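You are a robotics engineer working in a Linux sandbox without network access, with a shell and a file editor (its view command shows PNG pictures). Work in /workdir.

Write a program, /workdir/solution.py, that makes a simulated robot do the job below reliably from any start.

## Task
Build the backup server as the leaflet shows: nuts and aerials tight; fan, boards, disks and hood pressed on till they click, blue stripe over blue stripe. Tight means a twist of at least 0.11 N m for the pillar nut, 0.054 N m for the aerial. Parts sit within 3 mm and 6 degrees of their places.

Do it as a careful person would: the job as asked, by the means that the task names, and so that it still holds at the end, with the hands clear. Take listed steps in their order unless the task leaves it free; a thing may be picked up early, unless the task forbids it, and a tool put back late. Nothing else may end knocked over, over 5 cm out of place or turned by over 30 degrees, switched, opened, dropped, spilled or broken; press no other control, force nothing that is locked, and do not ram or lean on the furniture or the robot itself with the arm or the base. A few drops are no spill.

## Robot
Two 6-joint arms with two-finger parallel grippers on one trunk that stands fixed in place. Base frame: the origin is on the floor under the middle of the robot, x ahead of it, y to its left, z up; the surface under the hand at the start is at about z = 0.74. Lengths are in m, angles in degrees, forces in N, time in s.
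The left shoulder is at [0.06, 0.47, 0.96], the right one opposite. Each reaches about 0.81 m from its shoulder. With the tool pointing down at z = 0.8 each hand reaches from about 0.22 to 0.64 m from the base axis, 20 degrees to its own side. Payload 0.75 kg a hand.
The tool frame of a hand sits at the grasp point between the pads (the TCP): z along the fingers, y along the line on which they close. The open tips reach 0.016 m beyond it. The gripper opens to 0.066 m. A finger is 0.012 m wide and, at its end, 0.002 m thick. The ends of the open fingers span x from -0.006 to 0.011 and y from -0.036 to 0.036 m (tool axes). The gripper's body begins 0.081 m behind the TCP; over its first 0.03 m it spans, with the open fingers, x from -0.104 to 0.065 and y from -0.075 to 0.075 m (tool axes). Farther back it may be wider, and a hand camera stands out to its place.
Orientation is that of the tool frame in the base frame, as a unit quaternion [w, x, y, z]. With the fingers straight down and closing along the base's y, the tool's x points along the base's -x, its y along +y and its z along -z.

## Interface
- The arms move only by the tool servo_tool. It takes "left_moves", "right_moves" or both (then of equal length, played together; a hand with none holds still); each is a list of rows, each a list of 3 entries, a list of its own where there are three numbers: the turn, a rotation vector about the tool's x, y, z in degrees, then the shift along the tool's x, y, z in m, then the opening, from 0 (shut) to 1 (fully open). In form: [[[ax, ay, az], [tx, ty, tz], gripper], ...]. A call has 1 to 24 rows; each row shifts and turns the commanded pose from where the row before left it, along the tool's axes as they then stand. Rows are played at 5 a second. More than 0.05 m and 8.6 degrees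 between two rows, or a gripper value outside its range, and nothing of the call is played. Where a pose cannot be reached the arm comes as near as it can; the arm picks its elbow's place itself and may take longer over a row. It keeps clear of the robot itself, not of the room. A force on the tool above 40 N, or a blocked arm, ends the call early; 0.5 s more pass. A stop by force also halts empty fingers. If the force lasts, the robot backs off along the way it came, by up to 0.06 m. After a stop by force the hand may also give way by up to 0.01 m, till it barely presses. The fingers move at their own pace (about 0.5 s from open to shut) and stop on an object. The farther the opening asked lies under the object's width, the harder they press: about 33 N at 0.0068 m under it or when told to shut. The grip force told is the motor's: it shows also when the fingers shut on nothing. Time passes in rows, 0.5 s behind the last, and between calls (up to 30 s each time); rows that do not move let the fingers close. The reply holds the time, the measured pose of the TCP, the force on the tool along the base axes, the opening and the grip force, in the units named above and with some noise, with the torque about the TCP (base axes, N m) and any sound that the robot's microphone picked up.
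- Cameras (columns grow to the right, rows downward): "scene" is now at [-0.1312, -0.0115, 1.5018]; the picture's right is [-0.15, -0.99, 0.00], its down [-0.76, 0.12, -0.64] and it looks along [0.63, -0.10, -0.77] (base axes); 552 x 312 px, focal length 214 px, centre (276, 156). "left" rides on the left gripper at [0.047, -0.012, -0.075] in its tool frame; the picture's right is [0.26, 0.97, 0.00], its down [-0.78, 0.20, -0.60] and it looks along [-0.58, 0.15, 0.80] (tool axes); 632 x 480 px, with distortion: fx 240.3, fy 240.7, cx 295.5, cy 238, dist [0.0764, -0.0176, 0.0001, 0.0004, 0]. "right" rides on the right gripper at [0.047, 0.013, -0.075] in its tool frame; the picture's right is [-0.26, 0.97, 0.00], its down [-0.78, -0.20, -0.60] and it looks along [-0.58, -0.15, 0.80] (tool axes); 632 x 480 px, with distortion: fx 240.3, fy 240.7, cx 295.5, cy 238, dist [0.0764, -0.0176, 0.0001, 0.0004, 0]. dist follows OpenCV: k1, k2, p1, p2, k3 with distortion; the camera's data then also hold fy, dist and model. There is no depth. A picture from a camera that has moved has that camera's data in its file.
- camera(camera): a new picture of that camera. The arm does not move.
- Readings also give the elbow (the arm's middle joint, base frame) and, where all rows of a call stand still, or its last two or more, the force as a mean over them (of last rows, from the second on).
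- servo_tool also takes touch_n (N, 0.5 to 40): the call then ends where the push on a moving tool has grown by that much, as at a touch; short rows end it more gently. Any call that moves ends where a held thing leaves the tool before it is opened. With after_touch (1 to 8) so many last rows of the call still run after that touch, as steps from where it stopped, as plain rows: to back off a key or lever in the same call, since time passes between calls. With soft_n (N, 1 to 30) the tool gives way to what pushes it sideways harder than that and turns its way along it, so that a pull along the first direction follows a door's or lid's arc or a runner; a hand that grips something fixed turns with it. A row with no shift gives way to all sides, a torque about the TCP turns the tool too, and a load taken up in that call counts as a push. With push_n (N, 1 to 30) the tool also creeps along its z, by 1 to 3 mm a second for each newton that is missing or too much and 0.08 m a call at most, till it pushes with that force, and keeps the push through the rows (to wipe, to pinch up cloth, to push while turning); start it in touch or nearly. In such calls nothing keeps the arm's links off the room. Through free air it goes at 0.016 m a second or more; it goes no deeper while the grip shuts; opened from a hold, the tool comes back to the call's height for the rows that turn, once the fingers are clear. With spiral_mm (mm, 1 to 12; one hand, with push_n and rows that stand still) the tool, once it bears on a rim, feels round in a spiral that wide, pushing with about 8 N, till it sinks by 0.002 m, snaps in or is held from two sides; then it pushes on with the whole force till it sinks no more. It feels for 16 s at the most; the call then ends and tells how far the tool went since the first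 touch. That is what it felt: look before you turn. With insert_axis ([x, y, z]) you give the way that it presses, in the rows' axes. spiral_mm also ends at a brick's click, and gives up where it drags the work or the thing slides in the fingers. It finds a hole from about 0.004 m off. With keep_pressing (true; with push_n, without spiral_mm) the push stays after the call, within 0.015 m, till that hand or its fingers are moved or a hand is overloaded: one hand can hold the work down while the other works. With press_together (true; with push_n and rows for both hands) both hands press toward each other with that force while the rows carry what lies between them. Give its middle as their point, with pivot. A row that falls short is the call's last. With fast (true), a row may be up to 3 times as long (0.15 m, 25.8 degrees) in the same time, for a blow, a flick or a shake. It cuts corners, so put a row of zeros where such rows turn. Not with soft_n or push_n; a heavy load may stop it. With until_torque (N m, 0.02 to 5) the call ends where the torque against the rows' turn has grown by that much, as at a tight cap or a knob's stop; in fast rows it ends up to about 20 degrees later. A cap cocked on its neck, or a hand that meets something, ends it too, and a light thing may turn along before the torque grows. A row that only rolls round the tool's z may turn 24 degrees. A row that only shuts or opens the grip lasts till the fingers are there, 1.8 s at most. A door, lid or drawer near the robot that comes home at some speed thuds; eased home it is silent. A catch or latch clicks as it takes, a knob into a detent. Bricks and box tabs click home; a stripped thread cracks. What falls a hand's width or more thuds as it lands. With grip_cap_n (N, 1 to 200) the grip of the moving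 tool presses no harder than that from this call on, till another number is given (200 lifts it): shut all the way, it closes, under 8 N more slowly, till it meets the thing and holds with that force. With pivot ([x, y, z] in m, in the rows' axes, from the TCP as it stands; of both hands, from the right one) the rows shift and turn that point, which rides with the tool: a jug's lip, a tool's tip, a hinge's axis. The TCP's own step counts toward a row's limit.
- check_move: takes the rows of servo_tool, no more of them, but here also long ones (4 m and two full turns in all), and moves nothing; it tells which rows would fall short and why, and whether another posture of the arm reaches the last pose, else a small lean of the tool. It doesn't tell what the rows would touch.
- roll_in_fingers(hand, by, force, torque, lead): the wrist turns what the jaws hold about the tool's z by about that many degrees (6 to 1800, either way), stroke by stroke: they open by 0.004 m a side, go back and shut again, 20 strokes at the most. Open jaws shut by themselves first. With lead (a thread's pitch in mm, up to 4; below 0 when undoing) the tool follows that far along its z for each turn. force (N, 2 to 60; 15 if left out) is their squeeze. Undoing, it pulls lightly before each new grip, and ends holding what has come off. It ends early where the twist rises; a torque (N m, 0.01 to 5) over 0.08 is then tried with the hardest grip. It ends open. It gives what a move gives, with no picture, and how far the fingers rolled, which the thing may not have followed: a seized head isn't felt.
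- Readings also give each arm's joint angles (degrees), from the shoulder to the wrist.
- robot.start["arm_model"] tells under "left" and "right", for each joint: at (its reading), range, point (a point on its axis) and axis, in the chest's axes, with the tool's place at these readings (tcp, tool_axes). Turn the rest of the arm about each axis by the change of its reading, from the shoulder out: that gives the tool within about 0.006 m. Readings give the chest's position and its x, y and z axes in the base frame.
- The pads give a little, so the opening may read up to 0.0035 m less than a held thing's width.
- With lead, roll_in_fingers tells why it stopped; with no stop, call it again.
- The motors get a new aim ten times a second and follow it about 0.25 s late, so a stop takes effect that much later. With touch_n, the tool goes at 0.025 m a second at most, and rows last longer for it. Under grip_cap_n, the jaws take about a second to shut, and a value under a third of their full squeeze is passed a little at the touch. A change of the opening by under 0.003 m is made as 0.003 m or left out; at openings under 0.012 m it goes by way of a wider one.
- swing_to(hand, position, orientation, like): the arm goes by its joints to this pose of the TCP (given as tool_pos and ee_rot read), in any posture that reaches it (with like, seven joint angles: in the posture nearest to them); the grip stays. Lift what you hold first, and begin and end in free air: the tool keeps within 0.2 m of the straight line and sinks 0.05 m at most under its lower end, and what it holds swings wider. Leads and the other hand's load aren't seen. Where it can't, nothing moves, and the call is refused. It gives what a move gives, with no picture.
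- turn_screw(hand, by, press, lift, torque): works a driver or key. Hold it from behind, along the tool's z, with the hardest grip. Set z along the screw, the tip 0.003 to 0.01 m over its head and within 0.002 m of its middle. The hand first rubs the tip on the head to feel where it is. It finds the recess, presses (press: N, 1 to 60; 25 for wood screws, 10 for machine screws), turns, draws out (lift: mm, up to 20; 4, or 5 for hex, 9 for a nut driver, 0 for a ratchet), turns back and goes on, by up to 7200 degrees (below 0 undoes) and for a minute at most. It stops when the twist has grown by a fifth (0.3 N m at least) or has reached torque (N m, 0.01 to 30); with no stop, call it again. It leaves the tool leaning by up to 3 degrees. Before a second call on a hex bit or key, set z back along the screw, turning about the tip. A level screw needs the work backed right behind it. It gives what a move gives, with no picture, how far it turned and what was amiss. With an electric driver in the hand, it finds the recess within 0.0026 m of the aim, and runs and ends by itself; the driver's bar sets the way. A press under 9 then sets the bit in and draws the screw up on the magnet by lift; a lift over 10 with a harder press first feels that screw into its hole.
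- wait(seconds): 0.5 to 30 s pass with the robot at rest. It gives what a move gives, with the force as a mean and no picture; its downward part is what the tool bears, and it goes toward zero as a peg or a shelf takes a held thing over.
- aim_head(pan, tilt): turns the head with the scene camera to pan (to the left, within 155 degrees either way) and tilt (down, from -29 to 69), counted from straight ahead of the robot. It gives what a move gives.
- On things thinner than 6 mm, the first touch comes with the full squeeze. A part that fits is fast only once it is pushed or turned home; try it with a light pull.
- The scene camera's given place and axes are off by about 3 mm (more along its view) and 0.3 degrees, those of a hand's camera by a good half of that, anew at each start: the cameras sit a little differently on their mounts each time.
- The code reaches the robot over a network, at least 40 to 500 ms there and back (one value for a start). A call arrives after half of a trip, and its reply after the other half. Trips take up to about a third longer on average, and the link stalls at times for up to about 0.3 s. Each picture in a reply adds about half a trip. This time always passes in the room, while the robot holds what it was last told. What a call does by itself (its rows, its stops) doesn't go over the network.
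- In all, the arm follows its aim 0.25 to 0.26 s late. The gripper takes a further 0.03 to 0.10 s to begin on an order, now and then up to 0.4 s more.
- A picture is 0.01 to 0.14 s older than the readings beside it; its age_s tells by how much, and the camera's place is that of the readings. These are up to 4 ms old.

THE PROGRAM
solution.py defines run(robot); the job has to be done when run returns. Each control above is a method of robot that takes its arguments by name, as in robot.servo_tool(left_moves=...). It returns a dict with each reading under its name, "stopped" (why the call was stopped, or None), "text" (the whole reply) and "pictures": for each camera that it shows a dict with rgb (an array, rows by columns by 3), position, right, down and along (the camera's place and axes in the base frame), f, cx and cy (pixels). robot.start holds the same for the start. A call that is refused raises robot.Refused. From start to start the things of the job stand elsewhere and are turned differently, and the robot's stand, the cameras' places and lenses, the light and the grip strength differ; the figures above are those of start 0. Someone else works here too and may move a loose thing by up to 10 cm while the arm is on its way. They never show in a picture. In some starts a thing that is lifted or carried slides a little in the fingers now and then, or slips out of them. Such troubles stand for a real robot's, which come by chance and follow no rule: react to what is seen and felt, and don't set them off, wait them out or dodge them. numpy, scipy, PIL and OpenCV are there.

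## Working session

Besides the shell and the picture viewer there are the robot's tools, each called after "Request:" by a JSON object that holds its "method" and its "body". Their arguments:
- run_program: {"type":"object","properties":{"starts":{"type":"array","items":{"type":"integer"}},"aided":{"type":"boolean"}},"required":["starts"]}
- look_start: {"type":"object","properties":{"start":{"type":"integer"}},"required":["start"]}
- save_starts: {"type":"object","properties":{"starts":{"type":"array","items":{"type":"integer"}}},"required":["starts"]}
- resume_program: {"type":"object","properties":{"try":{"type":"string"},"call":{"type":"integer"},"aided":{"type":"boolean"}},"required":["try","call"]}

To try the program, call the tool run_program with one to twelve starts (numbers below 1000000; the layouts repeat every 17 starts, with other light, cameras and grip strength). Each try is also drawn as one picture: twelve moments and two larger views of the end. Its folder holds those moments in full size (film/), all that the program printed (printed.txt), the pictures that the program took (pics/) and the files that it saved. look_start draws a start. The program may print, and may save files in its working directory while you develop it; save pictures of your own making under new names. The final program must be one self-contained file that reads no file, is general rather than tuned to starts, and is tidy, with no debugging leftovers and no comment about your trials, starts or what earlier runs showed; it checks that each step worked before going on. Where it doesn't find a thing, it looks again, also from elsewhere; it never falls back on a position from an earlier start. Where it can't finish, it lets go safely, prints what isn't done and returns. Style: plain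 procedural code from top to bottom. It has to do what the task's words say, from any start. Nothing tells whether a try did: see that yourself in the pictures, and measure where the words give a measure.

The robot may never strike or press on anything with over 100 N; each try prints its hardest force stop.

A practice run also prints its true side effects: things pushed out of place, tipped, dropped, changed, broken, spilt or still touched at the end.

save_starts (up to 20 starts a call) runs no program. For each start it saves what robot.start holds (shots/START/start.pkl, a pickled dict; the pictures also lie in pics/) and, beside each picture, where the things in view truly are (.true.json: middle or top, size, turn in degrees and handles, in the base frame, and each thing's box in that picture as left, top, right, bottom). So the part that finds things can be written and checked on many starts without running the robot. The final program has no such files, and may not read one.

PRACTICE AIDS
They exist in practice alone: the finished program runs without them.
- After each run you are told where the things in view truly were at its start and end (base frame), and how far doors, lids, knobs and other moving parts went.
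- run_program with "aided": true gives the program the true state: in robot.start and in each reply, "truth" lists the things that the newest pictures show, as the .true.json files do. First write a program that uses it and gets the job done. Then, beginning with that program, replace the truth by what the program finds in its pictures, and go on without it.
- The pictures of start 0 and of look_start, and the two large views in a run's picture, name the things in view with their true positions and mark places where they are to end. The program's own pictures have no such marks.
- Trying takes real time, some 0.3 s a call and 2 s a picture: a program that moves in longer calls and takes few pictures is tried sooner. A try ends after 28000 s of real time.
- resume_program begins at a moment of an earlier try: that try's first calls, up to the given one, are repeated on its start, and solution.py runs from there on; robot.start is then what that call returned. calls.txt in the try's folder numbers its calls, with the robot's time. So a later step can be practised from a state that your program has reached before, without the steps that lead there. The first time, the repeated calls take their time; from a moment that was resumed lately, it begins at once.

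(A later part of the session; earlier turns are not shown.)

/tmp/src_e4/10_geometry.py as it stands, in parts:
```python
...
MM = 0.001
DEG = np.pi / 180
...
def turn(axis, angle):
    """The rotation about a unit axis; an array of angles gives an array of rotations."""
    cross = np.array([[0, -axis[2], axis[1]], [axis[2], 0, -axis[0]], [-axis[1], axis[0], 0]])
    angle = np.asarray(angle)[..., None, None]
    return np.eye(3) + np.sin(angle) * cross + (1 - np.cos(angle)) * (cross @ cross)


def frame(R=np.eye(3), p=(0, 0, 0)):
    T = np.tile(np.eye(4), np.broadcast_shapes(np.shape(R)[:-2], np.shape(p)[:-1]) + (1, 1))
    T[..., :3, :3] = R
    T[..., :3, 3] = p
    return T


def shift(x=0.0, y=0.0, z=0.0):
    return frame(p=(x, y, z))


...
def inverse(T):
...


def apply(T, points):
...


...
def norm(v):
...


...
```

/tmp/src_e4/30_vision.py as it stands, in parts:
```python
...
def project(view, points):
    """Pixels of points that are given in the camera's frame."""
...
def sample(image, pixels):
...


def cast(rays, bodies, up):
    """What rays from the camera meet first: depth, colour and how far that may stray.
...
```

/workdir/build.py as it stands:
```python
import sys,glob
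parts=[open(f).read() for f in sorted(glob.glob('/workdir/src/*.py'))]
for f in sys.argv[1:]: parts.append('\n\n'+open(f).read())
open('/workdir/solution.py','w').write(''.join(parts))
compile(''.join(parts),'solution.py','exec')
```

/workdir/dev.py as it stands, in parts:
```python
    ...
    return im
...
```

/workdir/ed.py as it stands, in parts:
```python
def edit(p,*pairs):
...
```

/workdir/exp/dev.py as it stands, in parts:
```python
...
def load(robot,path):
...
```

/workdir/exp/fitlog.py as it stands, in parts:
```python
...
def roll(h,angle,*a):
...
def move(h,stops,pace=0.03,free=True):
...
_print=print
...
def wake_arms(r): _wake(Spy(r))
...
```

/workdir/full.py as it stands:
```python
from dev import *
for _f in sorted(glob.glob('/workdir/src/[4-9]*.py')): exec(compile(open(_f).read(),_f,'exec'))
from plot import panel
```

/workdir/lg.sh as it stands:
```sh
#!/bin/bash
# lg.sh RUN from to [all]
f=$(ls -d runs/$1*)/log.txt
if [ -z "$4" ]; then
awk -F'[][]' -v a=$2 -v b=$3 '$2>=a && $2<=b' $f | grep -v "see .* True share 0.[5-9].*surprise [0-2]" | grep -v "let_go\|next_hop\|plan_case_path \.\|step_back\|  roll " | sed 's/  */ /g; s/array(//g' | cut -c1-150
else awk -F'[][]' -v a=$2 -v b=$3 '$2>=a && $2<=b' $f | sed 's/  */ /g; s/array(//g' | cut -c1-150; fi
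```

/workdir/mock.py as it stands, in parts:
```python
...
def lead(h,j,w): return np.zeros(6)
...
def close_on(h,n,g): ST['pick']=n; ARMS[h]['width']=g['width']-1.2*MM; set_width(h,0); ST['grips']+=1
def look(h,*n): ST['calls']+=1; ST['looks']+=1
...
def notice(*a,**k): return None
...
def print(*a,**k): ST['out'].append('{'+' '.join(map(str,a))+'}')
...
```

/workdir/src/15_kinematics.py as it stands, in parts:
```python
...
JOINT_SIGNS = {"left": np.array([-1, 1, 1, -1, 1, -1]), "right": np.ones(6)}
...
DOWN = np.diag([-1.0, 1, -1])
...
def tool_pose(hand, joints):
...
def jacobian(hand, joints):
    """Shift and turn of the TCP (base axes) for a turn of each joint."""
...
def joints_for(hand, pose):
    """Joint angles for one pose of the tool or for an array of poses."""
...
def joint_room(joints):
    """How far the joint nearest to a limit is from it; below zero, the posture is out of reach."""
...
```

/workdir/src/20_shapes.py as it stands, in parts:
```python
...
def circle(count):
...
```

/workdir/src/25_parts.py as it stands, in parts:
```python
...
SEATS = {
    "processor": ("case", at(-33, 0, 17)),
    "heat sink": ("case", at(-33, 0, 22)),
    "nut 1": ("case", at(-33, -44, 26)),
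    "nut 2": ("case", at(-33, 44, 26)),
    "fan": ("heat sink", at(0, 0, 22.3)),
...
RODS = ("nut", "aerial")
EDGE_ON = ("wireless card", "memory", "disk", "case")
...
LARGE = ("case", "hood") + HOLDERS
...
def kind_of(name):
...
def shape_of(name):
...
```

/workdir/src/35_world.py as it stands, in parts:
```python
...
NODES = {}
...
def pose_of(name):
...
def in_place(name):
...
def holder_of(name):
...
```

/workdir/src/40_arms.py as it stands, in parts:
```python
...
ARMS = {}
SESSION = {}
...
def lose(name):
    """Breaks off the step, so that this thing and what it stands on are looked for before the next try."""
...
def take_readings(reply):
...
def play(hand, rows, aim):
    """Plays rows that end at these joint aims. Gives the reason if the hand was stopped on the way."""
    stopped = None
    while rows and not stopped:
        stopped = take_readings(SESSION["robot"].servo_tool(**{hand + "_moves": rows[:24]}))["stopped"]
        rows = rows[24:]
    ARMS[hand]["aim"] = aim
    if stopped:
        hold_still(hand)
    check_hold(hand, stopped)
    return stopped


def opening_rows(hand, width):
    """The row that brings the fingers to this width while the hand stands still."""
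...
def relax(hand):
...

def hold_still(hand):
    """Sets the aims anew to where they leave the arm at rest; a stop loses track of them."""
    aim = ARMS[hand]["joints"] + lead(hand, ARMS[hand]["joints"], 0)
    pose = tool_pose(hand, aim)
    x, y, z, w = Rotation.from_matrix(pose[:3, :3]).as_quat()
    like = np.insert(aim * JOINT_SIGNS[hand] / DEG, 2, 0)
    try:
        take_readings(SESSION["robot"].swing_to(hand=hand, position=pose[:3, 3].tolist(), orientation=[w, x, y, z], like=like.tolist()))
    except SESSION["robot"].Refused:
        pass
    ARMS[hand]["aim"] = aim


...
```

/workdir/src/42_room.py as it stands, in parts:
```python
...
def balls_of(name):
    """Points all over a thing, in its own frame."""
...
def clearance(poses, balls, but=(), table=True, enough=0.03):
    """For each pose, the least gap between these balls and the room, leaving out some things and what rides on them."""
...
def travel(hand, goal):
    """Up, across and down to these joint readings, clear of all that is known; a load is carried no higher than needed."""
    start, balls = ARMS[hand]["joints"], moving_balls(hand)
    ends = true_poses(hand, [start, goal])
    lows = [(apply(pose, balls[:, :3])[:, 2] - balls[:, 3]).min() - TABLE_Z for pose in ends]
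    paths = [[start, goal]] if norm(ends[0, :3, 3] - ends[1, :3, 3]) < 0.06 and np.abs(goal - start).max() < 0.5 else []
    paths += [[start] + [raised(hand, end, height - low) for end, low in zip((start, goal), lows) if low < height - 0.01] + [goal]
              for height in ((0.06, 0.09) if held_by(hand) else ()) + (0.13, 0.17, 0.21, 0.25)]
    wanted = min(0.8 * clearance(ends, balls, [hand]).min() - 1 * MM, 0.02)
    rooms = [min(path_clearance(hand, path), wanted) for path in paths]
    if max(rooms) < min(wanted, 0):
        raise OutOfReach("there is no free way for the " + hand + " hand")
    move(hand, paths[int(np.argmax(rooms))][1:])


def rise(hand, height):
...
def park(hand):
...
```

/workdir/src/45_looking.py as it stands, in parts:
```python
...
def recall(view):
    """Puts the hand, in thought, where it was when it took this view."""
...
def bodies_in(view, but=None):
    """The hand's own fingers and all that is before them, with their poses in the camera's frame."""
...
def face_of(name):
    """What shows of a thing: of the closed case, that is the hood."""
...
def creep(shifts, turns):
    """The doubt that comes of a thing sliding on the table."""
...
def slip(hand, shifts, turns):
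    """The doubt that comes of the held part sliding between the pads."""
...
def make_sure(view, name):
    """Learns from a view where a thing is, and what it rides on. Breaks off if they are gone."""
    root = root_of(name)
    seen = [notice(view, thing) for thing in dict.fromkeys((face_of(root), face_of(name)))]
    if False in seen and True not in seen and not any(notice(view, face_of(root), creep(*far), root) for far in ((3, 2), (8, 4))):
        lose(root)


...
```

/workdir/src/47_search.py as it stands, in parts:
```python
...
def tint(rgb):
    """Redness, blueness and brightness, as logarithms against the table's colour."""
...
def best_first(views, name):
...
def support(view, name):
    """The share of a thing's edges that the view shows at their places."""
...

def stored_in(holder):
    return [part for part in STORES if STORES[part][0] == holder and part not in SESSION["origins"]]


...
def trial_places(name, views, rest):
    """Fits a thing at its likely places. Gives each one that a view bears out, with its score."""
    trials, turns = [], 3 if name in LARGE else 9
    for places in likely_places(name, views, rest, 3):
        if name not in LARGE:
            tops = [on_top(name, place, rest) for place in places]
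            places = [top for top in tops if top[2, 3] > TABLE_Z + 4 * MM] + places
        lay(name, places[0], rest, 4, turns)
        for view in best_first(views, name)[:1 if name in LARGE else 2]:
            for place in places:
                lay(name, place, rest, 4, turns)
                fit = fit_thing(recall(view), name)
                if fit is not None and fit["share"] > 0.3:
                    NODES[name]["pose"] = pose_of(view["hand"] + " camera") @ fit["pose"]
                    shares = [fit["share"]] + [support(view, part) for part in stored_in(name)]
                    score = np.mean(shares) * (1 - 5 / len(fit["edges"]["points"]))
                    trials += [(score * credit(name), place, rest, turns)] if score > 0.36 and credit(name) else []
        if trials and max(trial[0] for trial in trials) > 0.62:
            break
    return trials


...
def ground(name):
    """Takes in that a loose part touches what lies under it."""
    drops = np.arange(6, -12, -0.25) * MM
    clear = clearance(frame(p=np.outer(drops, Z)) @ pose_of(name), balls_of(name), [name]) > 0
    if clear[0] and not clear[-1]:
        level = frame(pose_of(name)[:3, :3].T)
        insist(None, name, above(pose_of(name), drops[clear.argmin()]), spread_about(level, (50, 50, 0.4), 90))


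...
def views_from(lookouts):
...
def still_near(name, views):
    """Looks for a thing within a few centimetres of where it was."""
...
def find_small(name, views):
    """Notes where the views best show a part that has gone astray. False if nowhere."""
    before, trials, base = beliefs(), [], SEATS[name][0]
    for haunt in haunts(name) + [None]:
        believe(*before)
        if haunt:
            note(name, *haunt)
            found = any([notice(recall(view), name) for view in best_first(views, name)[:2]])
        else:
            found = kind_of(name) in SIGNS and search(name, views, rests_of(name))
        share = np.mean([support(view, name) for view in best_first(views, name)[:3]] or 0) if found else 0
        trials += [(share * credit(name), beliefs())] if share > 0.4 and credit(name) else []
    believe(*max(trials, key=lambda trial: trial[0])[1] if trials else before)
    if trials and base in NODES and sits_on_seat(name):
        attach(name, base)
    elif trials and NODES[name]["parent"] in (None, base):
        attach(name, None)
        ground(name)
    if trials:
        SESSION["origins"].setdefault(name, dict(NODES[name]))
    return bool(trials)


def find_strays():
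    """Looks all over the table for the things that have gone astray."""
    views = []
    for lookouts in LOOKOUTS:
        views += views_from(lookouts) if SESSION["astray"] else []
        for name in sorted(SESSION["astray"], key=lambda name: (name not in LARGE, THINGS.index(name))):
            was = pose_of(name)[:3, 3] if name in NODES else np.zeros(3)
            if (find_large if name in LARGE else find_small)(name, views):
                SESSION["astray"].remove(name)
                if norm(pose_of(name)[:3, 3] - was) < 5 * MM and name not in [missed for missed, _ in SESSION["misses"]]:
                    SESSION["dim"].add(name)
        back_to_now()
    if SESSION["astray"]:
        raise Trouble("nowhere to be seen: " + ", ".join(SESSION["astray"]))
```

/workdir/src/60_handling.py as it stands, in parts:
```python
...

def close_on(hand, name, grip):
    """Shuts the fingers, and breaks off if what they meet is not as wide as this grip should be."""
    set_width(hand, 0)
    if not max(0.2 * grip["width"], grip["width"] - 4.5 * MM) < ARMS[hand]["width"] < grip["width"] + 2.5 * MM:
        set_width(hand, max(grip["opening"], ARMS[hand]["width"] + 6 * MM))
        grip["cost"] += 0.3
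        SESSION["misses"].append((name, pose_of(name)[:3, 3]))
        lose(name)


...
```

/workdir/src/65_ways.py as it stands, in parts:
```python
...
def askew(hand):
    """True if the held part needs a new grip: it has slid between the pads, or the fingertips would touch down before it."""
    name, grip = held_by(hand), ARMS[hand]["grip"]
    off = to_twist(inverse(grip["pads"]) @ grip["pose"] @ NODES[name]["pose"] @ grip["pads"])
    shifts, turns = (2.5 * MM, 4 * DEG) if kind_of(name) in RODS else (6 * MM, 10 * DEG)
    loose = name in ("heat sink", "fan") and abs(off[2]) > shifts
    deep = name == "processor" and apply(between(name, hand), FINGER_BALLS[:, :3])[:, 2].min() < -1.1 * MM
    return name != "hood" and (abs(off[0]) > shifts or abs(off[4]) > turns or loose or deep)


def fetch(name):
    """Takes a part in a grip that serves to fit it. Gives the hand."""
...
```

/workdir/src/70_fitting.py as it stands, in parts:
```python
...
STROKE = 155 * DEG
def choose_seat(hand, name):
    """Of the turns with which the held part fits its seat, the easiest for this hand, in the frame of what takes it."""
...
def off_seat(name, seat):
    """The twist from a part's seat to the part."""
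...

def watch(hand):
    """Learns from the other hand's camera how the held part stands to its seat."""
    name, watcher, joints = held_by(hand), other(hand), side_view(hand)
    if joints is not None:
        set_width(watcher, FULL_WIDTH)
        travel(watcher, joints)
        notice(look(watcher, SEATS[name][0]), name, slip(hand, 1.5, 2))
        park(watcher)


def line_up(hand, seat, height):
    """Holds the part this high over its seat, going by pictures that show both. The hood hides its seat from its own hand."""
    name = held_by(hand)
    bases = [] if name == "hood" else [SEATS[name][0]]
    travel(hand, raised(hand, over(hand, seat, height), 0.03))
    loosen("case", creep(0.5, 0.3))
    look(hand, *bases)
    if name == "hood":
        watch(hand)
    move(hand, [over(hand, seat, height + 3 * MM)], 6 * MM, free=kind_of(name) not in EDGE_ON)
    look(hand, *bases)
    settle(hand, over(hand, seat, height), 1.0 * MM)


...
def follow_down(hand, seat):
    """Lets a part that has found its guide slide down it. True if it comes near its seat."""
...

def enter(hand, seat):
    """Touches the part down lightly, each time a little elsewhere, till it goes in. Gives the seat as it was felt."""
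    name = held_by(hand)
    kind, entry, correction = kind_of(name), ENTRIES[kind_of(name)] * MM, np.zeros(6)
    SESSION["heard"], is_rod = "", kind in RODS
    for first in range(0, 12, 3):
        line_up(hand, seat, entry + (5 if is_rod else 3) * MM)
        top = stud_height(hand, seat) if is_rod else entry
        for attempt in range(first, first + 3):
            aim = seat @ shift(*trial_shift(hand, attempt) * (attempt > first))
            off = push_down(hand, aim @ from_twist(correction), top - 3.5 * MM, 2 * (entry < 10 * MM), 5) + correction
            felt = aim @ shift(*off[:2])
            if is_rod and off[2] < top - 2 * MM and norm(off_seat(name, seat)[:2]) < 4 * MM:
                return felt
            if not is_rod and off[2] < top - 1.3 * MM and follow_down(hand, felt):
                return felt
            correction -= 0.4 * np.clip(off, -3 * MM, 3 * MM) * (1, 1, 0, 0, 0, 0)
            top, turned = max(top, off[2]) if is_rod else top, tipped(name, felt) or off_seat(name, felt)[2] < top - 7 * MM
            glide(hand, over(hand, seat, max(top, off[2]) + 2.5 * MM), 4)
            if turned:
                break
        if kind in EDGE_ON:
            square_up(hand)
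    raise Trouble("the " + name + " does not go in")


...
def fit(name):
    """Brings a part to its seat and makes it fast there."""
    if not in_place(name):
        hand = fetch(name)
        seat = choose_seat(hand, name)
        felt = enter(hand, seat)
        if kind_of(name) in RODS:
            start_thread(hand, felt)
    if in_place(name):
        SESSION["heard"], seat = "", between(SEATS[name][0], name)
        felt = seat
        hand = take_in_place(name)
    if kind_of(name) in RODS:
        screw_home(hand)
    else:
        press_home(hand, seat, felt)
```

Request:
{"method": "resume_program", "body": {"try": "050_start67", "call": 734, "aided": true}}

```text
start 67: the program ran to its end; ended at 1323 s after 5 calls; force stops 0; side effects: none; picture: runs/051_start67/film.png
truly, at the start (base frame, m): server case middle [0.478, 0.073, 0.757], turned -81.0 degrees; processor middle [0.304, 0.021, 0.764], turned -90.0 degrees; heat sink middle [0.317, 0.16, 0.753], turned -90.0 degrees; pillar nut middle [0.232, 0.072, 0.747], turned 163.0 degrees; pillar nut middle [0.236, 0.128, 0.747], turned -118.0 degrees; cooling fan middle [0.301, 0.368, 0.746], turned -30.0 degrees; memory module middle [0.389, 0.283, 0.769], turned -89.0 degrees; memory module middle [0.389, 0.239, 0.769], turned -89.0 degrees; wireless card middle [0.326, 0.26, 0.77], turned -89.0 degrees; hard disk middle [0.506, 0.284, 0.789], turned -89.0 degrees; hard disk middle [0.506, 0.24, 0.789], turned -89.0 degrees; server hood middle [0.462, -0.14, 0.792], turned 1.0 degrees; aerial middle [0.304, -0.116, 0.796], turned -90.0 degrees; aerial middle [0.305, -0.161, 0.796], turned -90.0 degrees; peg holder middle [0.304, -0.066, 0.751], turned -90.0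 degrees; slotted holder middle [0.438, 0.261, 0.754], turned -89.0 degrees
truly, at the end (base frame, m): server case middle [0.428, 0.084, 0.757], turned 7.0 degrees; cooling fan middle [0.396, 0.08, 0.79], turned 97.0 degrees; memory module middle [0.35, 0.075, 0.767], turned 7.0 degrees; memory module middle [0.441, 0.086, 0.767], turned 7.0 degrees; hard disk middle [0.473, 0.09, 0.787], turned 7.0 degrees; hard disk middle [0.505, 0.094, 0.787], turned 7.0 degrees; server hood middle [0.428, 0.084, 0.802], turned 7.0 degrees; aerial middle [0.304, -0.116, 0.796], turned -90.0 degrees; aerial middle [0.305, -0.161, 0.796], turned -90.0 degrees; peg holder middle [0.304, -0.066, 0.751], turned -90.0 degrees; slotted holder middle [0.439, 0.262, 0.754], turned -89.0 degrees
truly, parts that move: brown pizza box left front ear turns from 90 (shut) to 0 (open) degrees: -0 at the start, -0 to -0 on the way, -0 at the end; brown pizza box inner wall turns from 90 (shut) to 0 (open) degrees: -0 at the start, -0 to -0 on the way, -0 at the end
0.3
left_tool_pos: [0.3335, -0.0884, 0.8905]
left_ee_rot: [-0.13, -0.684, 0.708, -0.118]
left_wrist_force: [-4.6, 8.1, -0.3]
left_wrist_torque: [0.07, -0.02, -0.06]
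left_width: 0.0659
left_grasp_force: 0.0
left_joint angles: [60.4, 48.8, 0.0, 47.9, 12.0, 66.6, 145.2]
left_elbow: [0.1909, 0.2401, 1.113]
right_tool_pos: [0.2802, -0.4705, 1.0405]
right_ee_rot: [0.001, 0.0, 1.0, -0.001]
right_wrist_force: [3.6, 1.4, 1.6]
right_wrist_torque: [-0.03, -0.06, -0.03]
right_width: 0.0237
right_grasp_force: 0.1
right_joint angles: [0.0, -26.3, 0.0, 119.2, -0.1, 87.1, -0.1]
right_elbow: [-0.0199, -0.4701, 1.255]
left joints allow a turn about the tool's z of: [320.0, -30.0]
chest position: [0.0001, 0.0002, 0.96]
chest axes: [[1.0, 0.0, 0.0], [0.0, 1.0, 0.0], [0.0, 0.0, 1.0]]
head pan, tilt: [2.1, 61.3]
738 clock: 1321.9
left_tool_pos: [0.3164, -0.108, 0.8761]
left_ee_rot: [0.142, 0.708, -0.682, 0.113]
left_wrist_force: [-4.7, 10.3, -1.1]
left_wrist_torque: [-0.05, -0.03, -0.01]
left_width: 0.0659
left_grasp_force: 0.1
left_joint angles: [62.6, 52.0, 0.0, 44.7, 12.3, 65.9, 151.3]
left_elbow: [0.1859, 0.228, 1.098]
right_tool_pos: [0.2801, -0.4705, 1.0404]
right_ee_rot: [0.0, 0.0, 1.0, -0.001]
right_wrist_force: [2.2, 0.4, 1.2]
right_wrist_torque: [-0.06, -0.03, -0.07]
right_width: 0.0237
right_grasp_force: 0.1
right_joint angles: [-0.1, -26.4, 0.0, 119.2, -0.1, 87.1, -0.1]
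right_elbow: [-0.0199, -0.4701, 1.255]
left joints allow a turn about the tool's z of: [320.0, -20.0]
chest position: [0.0001, 0.0002, 0.96]
chest axes: [[1.0, 0.0, 0.0], [0.0, 1.0, 0.0], [0.0, 0.0, 1.0]]
head pan, tilt: [2.1, 61.3]
aim-joints [-0.3  -3.48  4.66 -0.85 -3.22  1.43]
739 clock: 1322.7
left_tool_pos: [0.3159, -0.1079, 0.8685]
left_ee_rot: [0.144, 0.702, -0.688, 0.117]
left_wrist_force: [5.4, -11.3, -1.0]
left_wrist_torque: [0.07, -0.01, 0.07]
left_width: 0.0659
left_grasp_force: 0.2
left_joint angles: [62.6, 51.9, 0.0, 46.4, 12.7, 64.0, 149.8]
left_elbow: [0.1859, 0.228, 1.098]
right_tool_pos: [0.28, -0.4705, 1.0404]
right_ee_rot: [0.0, 0.0, 1.0, -0.001]
right_wrist_force: [2.1, 1.4, 1.0]
right_wrist_torque: [-0.03, -0.04, -0.06]
right_width: 0.0237
right_grasp_force: 0.0
right_joint angles: [-0.1, -26.4, 0.0, 119.3, -0.1, 87.1, -0.1]
right_elbow: [-0.0199, -0.4701, 1.255]
chest position: [0.0001, 0.0002, 0.96]
chest axes: [[1.0, 0.0, 0.0], [0.0, 1.0, 0.0], [0.0, 0.0, 1.0]]
head pan, tilt: [2.1, 61.3]
after hold [ 0.02 -0.09  1.72 -0.39 -1.89  1.5 ] [ 0.2  -2.34 -0.39 -0.15  0.04  0.02]
```

```bash
cd /workdir && cat > exp/e_txt.py <<'EOF'
def resync(hand):
    aim=ARMS[hand]['aim']; pose=tool_pose(hand,aim); g=ARMS[hand]['joints'].copy()
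    x,y,z,w=Rotation.from_matrix(pose[:3,:3]).as_quat(); like=np.insert(aim*JOINT_SIGNS[hand]/DEG,2,0)
    take_readings(SESSION['robot'].swing_to(hand=hand,position=pose[:3,3].tolist(),orientation=[w,x,y,z],like=like.tolist()))
    return (ARMS[hand]['joints']-g)/DEG, jacobian(hand,g)[:3]@(ARMS[hand]['joints']-g)/MM
def run(robot):
    wake_arms(robot); hand='left'; park('right')
    rng=np.random.default_rng(0)
    _tr=take_readings
    def tr(r):
        t=[l for l in r['text'].splitlines() if not l.startswith(('left_','right_','clock','chest','head','left joints','right joints'))]
        if t: _print(_N[0],t)
        return _tr(r)
    globals()['take_readings']=tr
    def rnd(far):
        while True:
            T=frame(turn(Z,rng.uniform(-3,3))@turn(Y,rng.uniform(-.5,.5))@DOWN,(rng.uniform(0.25,0.5),rng.uniform(-0.2,0.4),rng.uniform(0.9,1.0)))
            q=joints_for(hand,T)
            if joint_room(q)>0 and (q[2]<38*DEG if far else q[2]>55*DEG): return q
    for far,n in ((0,1),(0,1),(0,4),(0,8),(1,1),(1,1),(1,1),(1,4)):
        for i in range(n): move(hand,[rnd(0)]); move(hand,[rnd(far)])
        _print(far,n,'elbow %.0f'%(ARMS[hand]['joints'][2]/DEG),*resync(hand))
    for i in range(6): roll(hand,-STROKE); roll(hand,STROKE)
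    _print('roll',*resync(hand))
    q=rnd(0); move(hand,[q]); resync(hand)
    for i in range(30): move(hand,[q+rng.normal(size=6)*DEG],6*MM)
    _print('small',*resync(hand))
EOF
python3 build.py exp/dev.py exp/fitlog.py exp/e_txt.py
```

```text
(no output)
```

Request:
{"method": "run_program", "body": {"starts": [67], "aided": true}}

```text
start 67: the program ran to its end; ended at 337 s after 116 calls; force stops 0; side effects: none; picture: runs/052_start67/film.png
truly, at the start (base frame, m): server case middle [0.478, 0.073, 0.757], turned -81.0 degrees; processor middle [0.304, 0.021, 0.764], turned -90.0 degrees; heat sink middle [0.317, 0.16, 0.753], turned -90.0 degrees; pillar nut middle [0.232, 0.072, 0.747], turned 163.0 degrees; pillar nut middle [0.236, 0.128, 0.747], turned -118.0 degrees; cooling fan middle [0.301, 0.368, 0.746], turned -30.0 degrees; memory module middle [0.389, 0.283, 0.769], turned -89.0 degrees; memory module middle [0.389, 0.239, 0.769], turned -89.0 degrees; wireless card middle [0.326, 0.26, 0.77], turned -89.0 degrees; hard disk middle [0.506, 0.284, 0.789], turned -89.0 degrees; hard disk middle [0.506, 0.24, 0.789], turned -89.0 degrees; server hood middle [0.462, -0.14, 0.792], turned 1.0 degrees; aerial middle [0.304, -0.116, 0.796], turned -90.0 degrees; aerial middle [0.305, -0.161, 0.796], turned -90.0 degrees; peg holder middle [0.304, -0.066, 0.751], turned -90.0 degrees; slotted holder middle [0.438, 0.261, 0.754], turned -89.0 degrees
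truly, at the end (base frame, m): server case middle [0.478, 0.073, 0.757], turned -81.0 degrees; processor middle [0.304, 0.021, 0.764], turned -90.0 degrees; heat sink middle [0.317, 0.16, 0.753], turned -90.0 degrees; pillar nut middle [0.232, 0.072, 0.747], turned 163.0 degrees; pillar nut middle [0.236, 0.128, 0.747], turned -118.0 degrees; cooling fan middle [0.301, 0.368, 0.746], turned -30.0 degrees; memory module middle [0.389, 0.283, 0.769], turned -89.0 degrees; memory module middle [0.389, 0.239, 0.769], turned -89.0 degrees; wireless card middle [0.326, 0.26, 0.77], turned -89.0 degrees; hard disk middle [0.506, 0.284, 0.789], turned -89.0 degrees; hard disk middle [0.506, 0.24, 0.789], turned -89.0 degrees; server hood middle [0.462, -0.14, 0.792], turned 1.0 degrees; aerial middle [0.304, -0.116, 0.796], turned -90.0 degrees; aerial middle [0.305, -0.161, 0.796], turned -90.0 degrees; slotted holder middle [0.438, 0.261, 0.754], turned -89.0 degrees; peg holder middle [0.304, -0.066, 0.751], turned -90.0 degrees
0 1 elbow 112 [-0.04 -0.    0.01  0.03  0.01  0.  ] [-0.13 -0.04 -0.  ]
0 1 elbow 116 [-0.11 -0.03  0.05  0.1  -0.02 -0.2 ] [-0.51 -0.17 -0.02]
0 4 elbow 95 [ 0.01 -0.06  0.07  0.   -0.05  0.  ] [-0.16  0.11  0.04]
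0 8 elbow 66 [-0.02  0.47 -0.8  -0.01  0.31  0.  ] [ 1.43 -1.61 -0.11]
1 1 elbow 35 [ 0.    0.01 -0.07 -0.    0.23  0.1 ] [-0.37  0.46  0.4 ]
1 1 elbow 35 [-0.01  0.   -0.01 -0.   -0.01  0.  ] [-0.01 -0.09  0.  ]
1 1 elbow 34 [-0.02  0.02  0.09 -0.01 -0.43  0.  ] [ 0.58 -1.16 -0.69]
1 4 elbow 35 [-0.02  0.    0.18 -0.01 -0.13  0.  ] [-0.22 -0.06 -0.9 ]
roll [-0.01 -0.01  0.3   0.1  -0.29  0.4 ] [ 0.21 -0.01 -1.51]
small [-0.01 -0.02 -0.02 -0.01 -0.01  0.  ] [ 0.   -0.18  0.19]
```

```bash
cd /workdir && ./lg.sh 050_start61 0 415 | grep -v "  push\|take_again\|held nut\|carrying" | cut -c1-170 | head -70
```

```text
[21] CHECKPOINT survey call 21
[21] plan_case_path done 5s 
[21] pick left fan [241 17 740 52 0] lean 8 w 46 at [0. 0. 7.]
[31] pick done 13s ('F [ 1. -3.2 0. ] T [ 0.04 0.05 -0.05] w 44.8 sq 34', [-1.5, -0. , 1.3, 0. , -0.2, -0. ]))
[33] held fan [-1.4 -0. 0.7 0. -0. -0.1] true [0.242, 0.016, 0.777] yaw 142.0 tilt 0 est-true [ 0. -1. 0.]
[33] put left [212 -6 740 90 0]
[35] held fan [-1.4 -0. 0.7 0. -0. -0.1] true [0.212, -0.004, 0.776] yaw 180.0 tilt 0 est-true [ 0. -1. 0.]
[43] put done 10s F [ 0.2 -0.4 -3.2] T [-0.06 0.03 -0.05] w 55.7 sq 0
[43] draw_case .
[43] pick left case [451 4 740 0 0] lean -24 w 16 at [45. 0. 22.]
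[53] pick done 11s ('F [ 9.5 -6.7 0.1] T [ 0.35 0.22 -0.13] w 16.0 sq 33', [-0.6, 0. , 0.4, -0. , -0.1, -0. ]))
[66] draw_case done 28s ([ 4.1, -0.7, -0. , 0. , -0. , 0.1]), 'true [0.358, -0.002, 0.757] yaw 10.0 tilt 0 est-true [ 0. -1. 0.]')
[66] pick right processor [233 -73 761 -81 0] lean 0 w 38 at [0. 0. 2.]
[75] pick done 10s ('F [2. 1.3 4.4] T [0.01 0.08 0.04] w 36.4 sq 32', [-0. , 0. , -1.2, 0. , 0. , -0. ]))
[77] held processor [-0.6 -0. -1.7 0.1 -0.1 -0.2] true [0.233, -0.073, 0.794] yaw -81.0 tilt 1 est-true [ 0. -1. -1.]
[77] set_down processor
[77] put right [ 536 -294 740 90 0]
[81] held processor [-0.7 0. -1.7 0.2 -0.1 -0.2] true [0.534, -0.292, 0.772] yaw 90.0 tilt 1 est-true [ 0. -0. -1.]
[88] put done 16s F [ 2. 0.9 -2.5] T [ 0.08 -0.06 0.05] w 48.2 sq 0
[88] pick right processor [ 536 -295 740 90 0] lean 0 w 38 at [0. 0. 2.]
[95] pick done 5s ('F [-1.6 -0.5 6.3] T [-0.08 0.11 0.01] w 36.4 sq 33', [-1.7, -0. , 0.5, -0. , -0.2, 0. ]))
[97] held processor [ 0.1 -0.1 0.2 -0. -0.1 0.1] true [0.536, -0.297, 0.771] yaw 90.0 tilt 1 est-true [ 0. -0. -1.]
[97] line_up right [-33 0 17 0 0] 0.006500000000000001
[100] held processor [ 0.1 -0.1 0.1 -0.2 0.1 0.1] true [0.324, -0.009, 0.795] yaw 10.0 tilt 1 est-true [ 0. -1. -1.]
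[102] held processor [ 0.2 -0.1 0.2 -0.3 0.4 0. ] true [0.324, -0.009, 0.768] yaw 10.0 tilt 1 est-true [-0. -1. -1.]
[103] line_up done 9s [ 0.2 -0.1 0.2 -0.3 0.4 0. ]
[104] push to 0.0 2N -> [ 0.9 -0.5 -1.1] [ 0.3 -0.1 -0.1] F [3. 3.9 9.4] T [-0.22 0.18 0.05] w 36.4 sq 33
[105] push to 0.0 5N -> [ 0.9 -0.2 -1. ] [-0. -0.3 0.3] F [-2.4 -5.4 7.9] T [-0.02 0.15 0.04] w 36.4 sq 33
[109] BUILT processor True calls 88 real 118 true [0.325, -0.008, 0.76] yaw 10.0 tilt 0 est-true [ 0. -1. -0.]
[109] CHECKPOINT done processor call 109
[109] pick left heat sink [256 99 740 95 0] lean 0 w 46 at [ 0. 0. 14.]
[119] pick done 11s ('F [-1.2 1.3 4.1] T [ 0.09 -0.23 0.01] w 45.1 sq 33', [ 0.2, -0. , -1. , 0. , -0.1, -0. ]))
[121] held heat sink [-0.2 0. -0.8 -0.1 -0.3 -0.2] true [0.256, 0.099, 0.782] yaw 96.0 tilt 0 est-true [ 1. -1. -1.]
[121] line_up left [-33 0 22 180 0] 0.013999999999999999
[123] held heat sink [-0. 0. -1. -0.1 -0.3 -0.2] true [0.324, -0.009, 0.817] yaw -170.0 tilt 0 est-true [ 0. -1. -0.]
[125] held heat sink [-0. 0. -1. -0.1 -0.4 -0.2] true [0.324, -0.008, 0.792] yaw -169.0 tilt 0 est-true [ 0. -1. -1.]
[128] line_up done 10s [-0. 0. -1. -0.1 -0.4 -0.2]
[129] push to 7.5 0N -> [-0.2 -0.4 6.4] [ 0.2 0.1 -0.2] F [ 0.7 -0.6 0.9] T [ 0.01 0.04 -0.02] w 45.1 sq 33
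[130] push to 1.4 3N -> [ 1.1 -0.8 -0.7] [ 0.2 -0.1 0.1] F [0. 1.5 4.2] T [-0.05 -0.06 -0.04] w 45.1 sq 33
[131] push to 0.0 5N -> [ 1.2 -0.8 -0.7] [0.1 0.1 0.1] F [ 2.2 -3.3 13.1] T [0.33 0.12 0.09] w 45.1 sq 33
[135] BUILT heat sink True calls 26 real 31 true [0.326, -0.009, 0.775] yaw -170.0 tilt 0 est-true [-1. -0. 0.]
[135] CHECKPOINT done heat sink call 135
[135] pick right nut 1 [ 548 -105 744 -112 83] lean -82 w 15 at [ 0. 0. 28.]
[141] see nut 1 False share 0.01 n 65 surprise 0.3 [-0. 0.1 -0.6 -0. 0.1 -0. ]
[141] see nut 1 False share 0.01 n 64 surprise 0.2 [-0.1 0.1 0.4 0. -0.1 -0. ]
[141] see nut 1 False share 0.01 n 64 surprise 1.0 [-4.2 -5. 1.1 0. -0.2 0. ]
[141] lose nut 1
[141] PRINT Setback with the nut 1: the nut 1 is not where it was
[141] CHECKPOINT setback1 call 141
[161] find_small nut 1 .
[161] find_small done 1s (None, [ 515., -162., 756.]), np.float64(-0.3), 'true [0.512, -0.178, 0.747] yaw 166.0 tilt 82 est-true [ 1. -0. 4.]')
[161] pick right nut 1 [ 515 -162 756 114 107] lean -97 w 9 at [ 0. 0. 14.]
[164] see nut 1 True share 0.62 n 68 surprise 4.8 [ 2.9 3.3 2.9 13.5 -26.5 -1.8]
[164] PRINT Setback with the nut 1: a place is beyond the right hand's reach
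[164] CHECKPOINT setback2 call 164
[164] plan_case_path done 5s 
[164] draw_case .
[164] pick left case [358 -3 740 10 0] lean 0 w 16 at [45. 0. 22.]
[171] see case True share 0.49 n 754 surprise 0.7 [ 0. 0. -0.2 -0.1 0. 0. ]
[173] pick done 13s ('F [-1.6 1.3 3.7] T [-0.1 0.04 0.05] w 16.0 sq 33', [-0.1, 0. , -0.2, 0. , -0.1, 0. ]))
[175] see case True share 0.35 n 635 surprise 0.3 [ 0.4 0.1 -0.6 -0.3 -0.5 0. ]
[177] see case True share 0.36 n 634 surprise 0.0 [ 0. 0. -0.1 0. -0.1 0. ]
[182] draw_case done 25s ([-0.4, -2.7, -0. , -0. , -0. , -0.4]), 'true [0.357, 0.016, 0.757] yaw 16.0 tilt 0 est-true [ 0. -0. 0.]')
[182] pick right nut 1 [ 518 -163 755 -179 81] lean -82 w 15 at [ 0. 0. 28.]
[196] lose nut 1
[196] MISSED nut 1 wanted 14.8 F [ 7.6 3.4 -0.8] T [-0.01 0.06 -0.03] w 0.0 sq 25
[196] PRINT Setback with the nut 1: the nut 1 is not where it was
[196] CHECKPOINT setback3 call 196
[216] find_small nut 1 .
[216] find_small done 1s (None, [ 518., -163., 753.]), np.float64(0.17), 'true [0.5, -0.169, 0.747] yaw -43.0 tilt 82 est-true [12. -9. 9.]')
```

Request:
{"method": "look_start", "body": {"start": 61}}

```text
clock: 0.0
left_tool_pos: [0.3685, 0.1964, 1.014]
left_ee_rot: [-0.008, 0.002, 1.0, 0.007]
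left_wrist_force: [0.1, 0.2, -0.1]
left_wrist_torque: [-0.01, -0.01, 0.03]
left_width: 0.0661
left_grasp_force: 0.1
left_joint angles: [41.5, 11.5, 0.0, 84.0, 0.0, 85.8, 41.3]
left_elbow: [0.1481, 0.3919, 1.242]
right_tool_pos: [0.3272, -0.1316, 0.9898]
right_ee_rot: [-0.007, -0.002, 1.0, -0.008]
right_wrist_force: [0.2, -0.4, 0.0]
right_wrist_torque: [0.0, 0.02, 0.0]
right_width: 0.0661
right_grasp_force: 0.1
right_joint angles: [51.6, 15.7, 0.0, 82.5, 0.1, 83.0, 51.4]
right_elbow: [0.146, -0.3611, 1.2328]
chest position: [-0.0001, -0.0, 0.9599]
chest axes: [[1.0, -0.0002, 0.0], [0.0002, 1.0, 0.0], [0.0, 0.0, 1.0]]
head pan, tilt: [6.5, 64.6]
pictures: runs/053_start61/pics/000_scene.png, runs/053_start61/pics/000_right.png, runs/053_start61/pics/000_left.png
```

View /workdir/runs/053_start61/pics/000_scene.png

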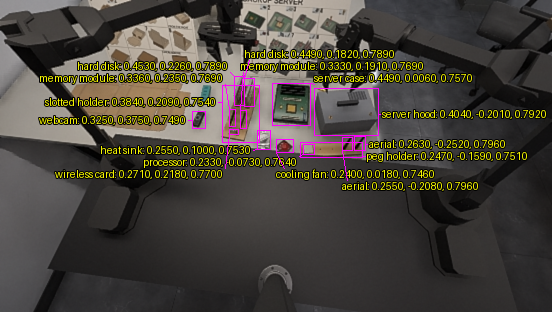

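```bash
cd /workdir && ./lg.sh 050_start61 196 415 | grep -v "  push\|take_again\|carrying" | cut -c1-170 | head -70; grep camera runs/050_start61/calls.txt | head -60 | awk '{printf "%s ",$1}'; python3 - <<'EOF'
import pickle,numpy as np
n=pickle.load(open('runs/050_start61/ck_survey.pkl','rb'))[0]
for k in ('nut 1','nut 2'): print(k,n[k]['pose'].round(3))
EOF
```

```text
[196] lose nut 1
[196] MISSED nut 1 wanted 14.8 F [ 7.6 3.4 -0.8] T [-0.01 0.06 -0.03] w 0.0 sq 25
[196] PRINT Setback with the nut 1: the nut 1 is not where it was
[196] CHECKPOINT setback3 call 196
[216] find_small nut 1 .
[216] find_small done 1s (None, [ 518., -163., 753.]), np.float64(0.17), 'true [0.5, -0.169, 0.747] yaw -43.0 tilt 82 est-true [12. -9. 9.]')
[234] find_small nut 1 .
[234] find_small done 2s (None, [ 512., -154., 744.]), np.float64(0.13), 'true [0.21, -0.209, 0.747] yaw 170.0 tilt 82 est-true [293. 41. -0.]')
[234] pick right nut 1 [ 512 -154 744 -179 82] lean -97 w 9 at [ 0. 0. 14.]
[244] pick done 16s ('F [-7.2 -4.3 3.6] T [ 0. -0.09 -0.03] w 9.0 sq 33', [ 0.1, 0. , -0.1, 0.1, -2.4, -0. ]))
[246] held nut 1 [-0.3 0. -0.5 0.1 0.8 0. ] true [0.5, -0.169, 0.775] yaw -42.0 tilt 82 est-true [ 1. 1. -0.]
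[246] put right [517 -97 744 105 82]
[250] held nut 1 [-0.1 0.1 -0.9 0.1 0.9 0.1] true [0.512, -0.08, 0.774] yaw -173.0 tilt 80 est-true [ 0. -1. 2.]
[256] put done 19s F [ 5.1 3.7 -2.1] T [ 0.07 -0.06 0.01] w 17.1 sq 0
[256] pick left nut 1 [517 -96 749 106 84] lean -38 w 15 at [ 0. 0. 28.]
[262] see nut 1 True share 0.66 n 65 surprise 3.0 [ 2. 2.3 3.5 0.6 -1.2 0.3]
[270] pick done 20s ('F [ 4.5 -2.9 -0.5] T [ 0.01 -0.03 0. ] w 14.6 sq 33', [-1. , -0. , 0.1, 0. , -0.3, 0. ]))
[272] held nut 1 [-0.6 -0.2 0.7 -0.1 1. -0. ] true [0.513, -0.079, 0.777] yaw -172.0 tilt 82 est-true [-1. 1. 1.]
[272] put left [476 -66 740 -60 0]
[275] held nut 1 [-0.5 -0.3 1. -0.1 0.5 -0.1] true [0.477, -0.067, 0.782] yaw -18.0 tilt 1 est-true [-1. -0. 3.]
[282] put done 16s F [ 3.8 -1.9 -2.9] T [-0.06 -0.04 0.03] w 24.6 sq 0
[282] pick right nut 1 [477 -69 740 45 0] lean 0 w 15 at [ 0. 0. 29.]
[295] pick done 16s ('F [2.1 2.2 0. ] T [ 0.03 -0.04 -0.01] w 14.6 sq 33', [-0.3, -0. , 0.3, 0. , 0. , -0. ]))
[297] held nut 1 [-1.5 0.1 1. 0.4 1. -0. ] true [0.477, -0.067, 0.785] yaw -18.0 tilt 1 est-true [ 0. 0. -1.]
[297] line_up right [-33 -44 26 180 0] 0.0118
[300] held nut 1 [-1.6 0.1 1.1 0.4 1.2 -0. ] true [0.339, -0.036, 0.824] yaw 132.0 tilt 1 est-true [-0. -0. -0.]
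[302] held nut 1 [-1.7 0.1 1.3 0.5 1.3 -0. ] true [0.336, -0.034, 0.798] yaw 133.0 tilt 3 est-true [-0. -1. -0.]
[303] line_up done 11s [-1.7 0.1 1.3 0.5 1.3 -0. ]
[304] push to 5.3 2N -> [-0.3 -3.1 6.8] [-0.2 0.1 0. ] F [3.7 5.6 0.7] T [-0.05 0.05 -0.05] w 14.6 sq 33
[306] push to 3.3 2N -> [-0. -0.6 4. ] [ 0.3 -0.4 -0.2] F [2.1 1.9 8.7] T [-0.14 0.1 -0.01] w 14.6 sq 33
[306] start_thread right [-33 -45 26 180 0]
[307] push to 3.4 0N -> [-0.1 -0.6 4. ] [ 0.1 -0.2 -0.2] F [ 3. 3.3 -2.3] T [-0.03 0. -0.01] w 14.6 sq 33
[308] start_thread done 5s F [ 1.7 1.3 -4.2] T [0.05 0.02 0.06] w 14.6 sq 33
[328] see case True share 0.63 n 621 surprise 3.6 [-4.1 -1. 1.2 0. -0.1 -1.8]
[336] see case True share 0.65 n 619 surprise 3.2 [-4.1 -1.4 1. 0.1 -0. -1.1]
[344] see case True share 0.64 n 638 surprise 3.6 [-4.3 -2.6 0.8 -0.1 0. -1.1]
[379] BUILT nut 1 True calls 244 real 425 true [0.319, -0.042, 0.783] yaw -84.0 tilt 0 est-true [ 1. -0. 0.]
[379] CHECKPOINT done nut 1 call 379
[379] PRINT Setback with the nut 2: no grip leads the nut 2 to its seat
[379] CHECKPOINT setback4 call 379
[379] plan_case_path done 5s 
[379] draw_case .
[379] pick left case [346 7 740 9 0] lean 0 w 16 at [45. 0. 22.]
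[388] pick done 20s ('F [ 0.9 -1.8 4.9] T [ 0.42 -0.11 0.11] w 16.0 sq 33', [ 0.5, -0. , -0.5, 0. , 0. , -0. ]))
[399] draw_case done 39s ([-3.1, -2.8, -0. , -0. , -0. , -0.2]), 'true [0.354, 0.026, 0.757] yaw 20.0 tilt 0 est-true [1. 0. 0.]')
[399] PRINT Setback with the nut 2: no grip leads the nut 2 to its seat
[399] CHECKPOINT setback5 call 399
[399] PRINT Setback with the nut 2: no grip leads the nut 2 to its seat
[399] CHECKPOINT setback6 call 399
[399] plan_case_path done 4s 
[399] draw_case .
[399] pick left case [355 26 740 20 0] lean 0 w 16 at [45. 0. 22.]
[406] pick done 15s ('F [ 0.5 -3.2 4.7] T [ 0.39 0.17 -0.08] w 16.0 sq 33', [ 0.2, 0. , -1.3, 0. , -0.2, 0. ]))
[415] draw_case done 29s ([ 0.1, -1.4, -0. , -0. , 0. , -0.1]), 'true [0.362, 0.011, 0.757] yaw 15.0 tilt 0 est-true [1. 1. 0.]')
[415] PRINT Setback with the nut 2: no grip leads the nut 2 to its seat
[415] CHECKPOINT setback7 call 415
[415] PRINT Setback with the nut 2: no grip leads the nut 2 to its seat
[415] CHECKPOINT setback8 call 415
6 8 10 12 16 18 20 26 28 33 35 43 48 50 55 57 59 61 66 71 73 77 81 88 91 93 97 100 102 109 115 117 121 123 125 135 141 146 148 150 152 156 158 160 164 169 171 175 177 182 187 189 201 203 205 207 211 213 215 219 nut 1 [[-0.05   0.924 -0.379  0.548]
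 [-0.115 -0.382 -0.917 -0.105]
 [-0.992 -0.003  0.125  0.744]
 [ 0.     0.     0.     1.   ]]
nut 2 [[ 0.062 -0.902  0.428  0.204]
 [ 0.131  0.432  0.892 -0.225]
 [-0.989  0.     0.145  0.744]
 [ 0.     0.     0.     1.   ]]
```

```bash
cd /workdir && cat ed.py && cat > /tmp/e1.py <<'EOF'
from ed import *
edit('40',
('''def hold_still(hand):
    """Sets the aims anew to where they leave the arm at rest; a stop loses track of them."""
    aim = ARMS[hand]["joints"] + lead(hand, ARMS[hand]["joints"], 0)
    pose = tool_pose(hand, aim)
''','''def aim_anew(hand, aim):
    """Sets the joints' aims outright: the sum of many rows strays from them, and a stop loses track of them."""
    pose = tool_pose(hand, aim)
'''),
('''    ARMS[hand]["aim"] = aim


def wake_arms''','''    ARMS[hand]["aim"] = aim


def hold_still(hand):
    aim_anew(hand, ARMS[hand]["joints"] + lead(hand, ARMS[hand]["joints"], 0))


def wake_arms'''))
edit('42',('''    move(hand, paths[int(np.argmax(rooms))][1:])
''','''    move(hand, paths[int(np.argmax(rooms))][1:])
    aim_anew(hand, ARMS[hand]["aim"])
'''))
edit('45',('''    seen = [notice(view, thing) for thing in dict.fromkeys((face_of(root), face_of(name)))]
    if False in seen and True not in seen and not any(notice(view, face_of(root), creep(*far), root) for far in ((3, 2), (8, 4))):
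        lose(root)
''','''    seen = [notice(view, face_of(root))]
    if seen == [False]:
        seen = [any(notice(view, face_of(root), creep(*far), root) for far in ((3, 2), (8, 4)))]
    if face_of(name) != face_of(root) and (seen != [False] or kind_of(name) not in EDGE_ON):
        seen.append(notice(view, face_of(name)))
    if False in seen and True not in seen:
        lose(root)
'''))
edit('47',
('''def stored_in(holder):''','''def stands_out(view, name):
    """From 0 to 1, how well the view's colours tell a rod from what would show without it. Edges alone are too few."""
    if kind_of(name) not in RODS:
        return 1.0
    eye = inverse(pose_of(recall(view)["hand"] + " camera"))
    points = apply(eye @ pose_of(name), np.outer(np.linspace(0.1, 0.9, 12), shape_of(name)["high"] * Z)[:, None] + 2 * MM * circle(4))
    points = points.reshape(-1, 3)
    (depth, there, _), (behind, gone, _) = (cast(points / points[:, 2:], bodies_in(view, but), eye[:3, 2]) for but in (None, name))
    seen, there, gone = tint(sample(view["image"], project(view, points)[None])[0] / view["gain"]), tint(there), tint(gone)
    votes = np.sign(norm(seen - gone) - norm(seen - there)) * (norm(there - gone) > 0.6)
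    return np.clip(2.5 * votes[depth < behind].sum() / max((depth < behind).sum(), 8), 0, 1)


def stored_in(holder):'''),
('''                    score = np.mean(shares) * (1 - 5 / len(fit["edges"]["points"]))
''','''                    score = np.mean(shares) * (1 - 5 / len(fit["edges"]["points"])) * stands_out(view, name)
'''),
('''    drops = np.arange(6, -12, -0.25) * MM
    clear = clearance(frame(p=np.outer(drops, Z)) @ pose_of(name), balls_of(name), [name]) > 0
    if clear[0] and not clear[-1]:
''','''    drops = np.arange(10, -18, -0.25) * MM
    gaps = clearance(frame(p=np.outer(drops, Z)) @ pose_of(name), balls_of(name), [name])
    clear = gaps > min(gaps[0] - 0.1 * MM, 0)
    if not clear.all():
'''),
('''        share = np.mean([support(view, name) for view in best_first(views, name)[:3]] or 0) if found else 0
''','''        share = np.mean([support(view, name) * stands_out(view, name) for view in best_first(views, name)[:2]] or 0) if found else 0
'''),
('''        views += views_from(lookouts) if SESSION["astray"] else []
''','''        if not SESSION["astray"]:
            return
        views += views_from(lookouts)
        for name in LARGE:
            if name not in SESSION["astray"] and NODES[name]["parent"] is None:
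                still_near(name, views)
'''))
edit('65',('''    return name != "hood" and (abs(off[0])''','''    return kind_of(name) not in EDGE_ON + LARGE and (abs(off[0])'''))
edit('70',
('''def watch(hand):
    """Learns from the other hand's camera how the held part stands to its seat."""''','''def watch(hand):
    """Learns from the other hand's camera how the held part stands to its seat."""'''),
('''        notice(look(watcher, SEATS[name][0]), name, slip(hand, 1.5, 2))
''','''        view = look(watcher, SEATS[name][0])
        any(notice(view, name, slip(hand, *far)) for far in ([(1.5, 2)] if name == "hood" else [(3, 5), (5, 14)]))
'''),
('''def line_up(hand, seat, height):
    """Holds the part this high over its seat, going by pictures that show both. The hood hides its seat from its own hand."""''',
'''def line_up(hand, seat, height, watched):
    """Holds the part this high over its seat, going by pictures that show both. The hood hides its seat from its own hand."""'''),
('''    if name == "hood":
        watch(hand)''','''    if watched or name == "hood":
        watch(hand)'''),
('''        line_up(hand, seat, entry + (5 if is_rod else 3) * MM)
''','''        line_up(hand, seat, entry + (5 if is_rod else 3) * MM, kind in EDGE_ON and (first > 0 or again))
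'''),
('''def enter(hand, seat):''','''def enter(hand, seat, again):'''),
('''            felt = aim @ shift(*off[:2])
            if is_rod and off[2] < top - 2 * MM and norm(off_seat(name, seat)[:2]) < 4 * MM:
                return felt
            if not is_rod and off[2] < top - 1.3 * MM and follow_down(hand, felt):
                return felt
''','''            felt, aside = aim @ shift(*off[:2], top - entry), norm(off_seat(name, seat)[:2])
            if is_rod and off[2] < top - 2 * MM and aside < 4 * MM:
                return felt
            if not is_rod and off[2] < top - 1.3 * MM and (name != "fan" or aside < 2 * MM) and follow_down(hand, felt):
                return felt
'''),
('''off_seat(name, felt)[2] < top - 7 * MM''','''off_seat(name, seat)[2] < top - 7 * MM'''),
('''    close_on(hand, name, grip)
    return friction''','''    close_on(hand, name, grip)
    relax(hand)
    return friction'''),
('''    if not in_place(name):
        hand = fetch(name)
        seat = choose_seat(hand, name)
        felt = enter(hand, seat)''','''    if not in_place(name):
        again = bool(holder_of(name))
        hand = fetch(name)
        seat = choose_seat(hand, name)
        felt = enter(hand, seat, again)'''))
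EOF
PYTHONPATH=. python3 /tmp/e1.py && python3 t8.py
```

```text
def edit(p,*pairs):
    import glob
    p=glob.glob('/workdir/src/'+p+'*')[0] if not p.startswith('/') else p
    s=open(p).read()
    for o,n in pairs:
        assert o in s,o
        s=s.replace(o,n)
    open(p,'w').write(s)
def cut(p,a,b,new):
    import glob
    p=glob.glob('/workdir/src/'+p+'*')[0] if not p.startswith('/') else p
    s=open(p).read(); i=s.index(a); j=s.index(b,i) if b else len(s)
    open(p,'w').write(s[:i]+new+s[j:])
048_start57 65 True None [223.3 -24.5 755.1] [0. 0. 1.] [np.float64(0.49), np.float64(0.44), np.float64(0.75)] 11.811853408813477
048_start59 2 True None [468.  508.6 746.5] [-1.  -0.   0.2] [np.float64(0.48), np.float64(0.59), np.float64(0.42)] 4.218619346618652
048_start58 49 True None [323.7 -51.3 754. ] [-0. -0.  1.] [np.float64(0.86), np.float64(0.82), np.float64(0.53), np.float64(0.52), np.float64(0.58)] 7.887366771697998
```

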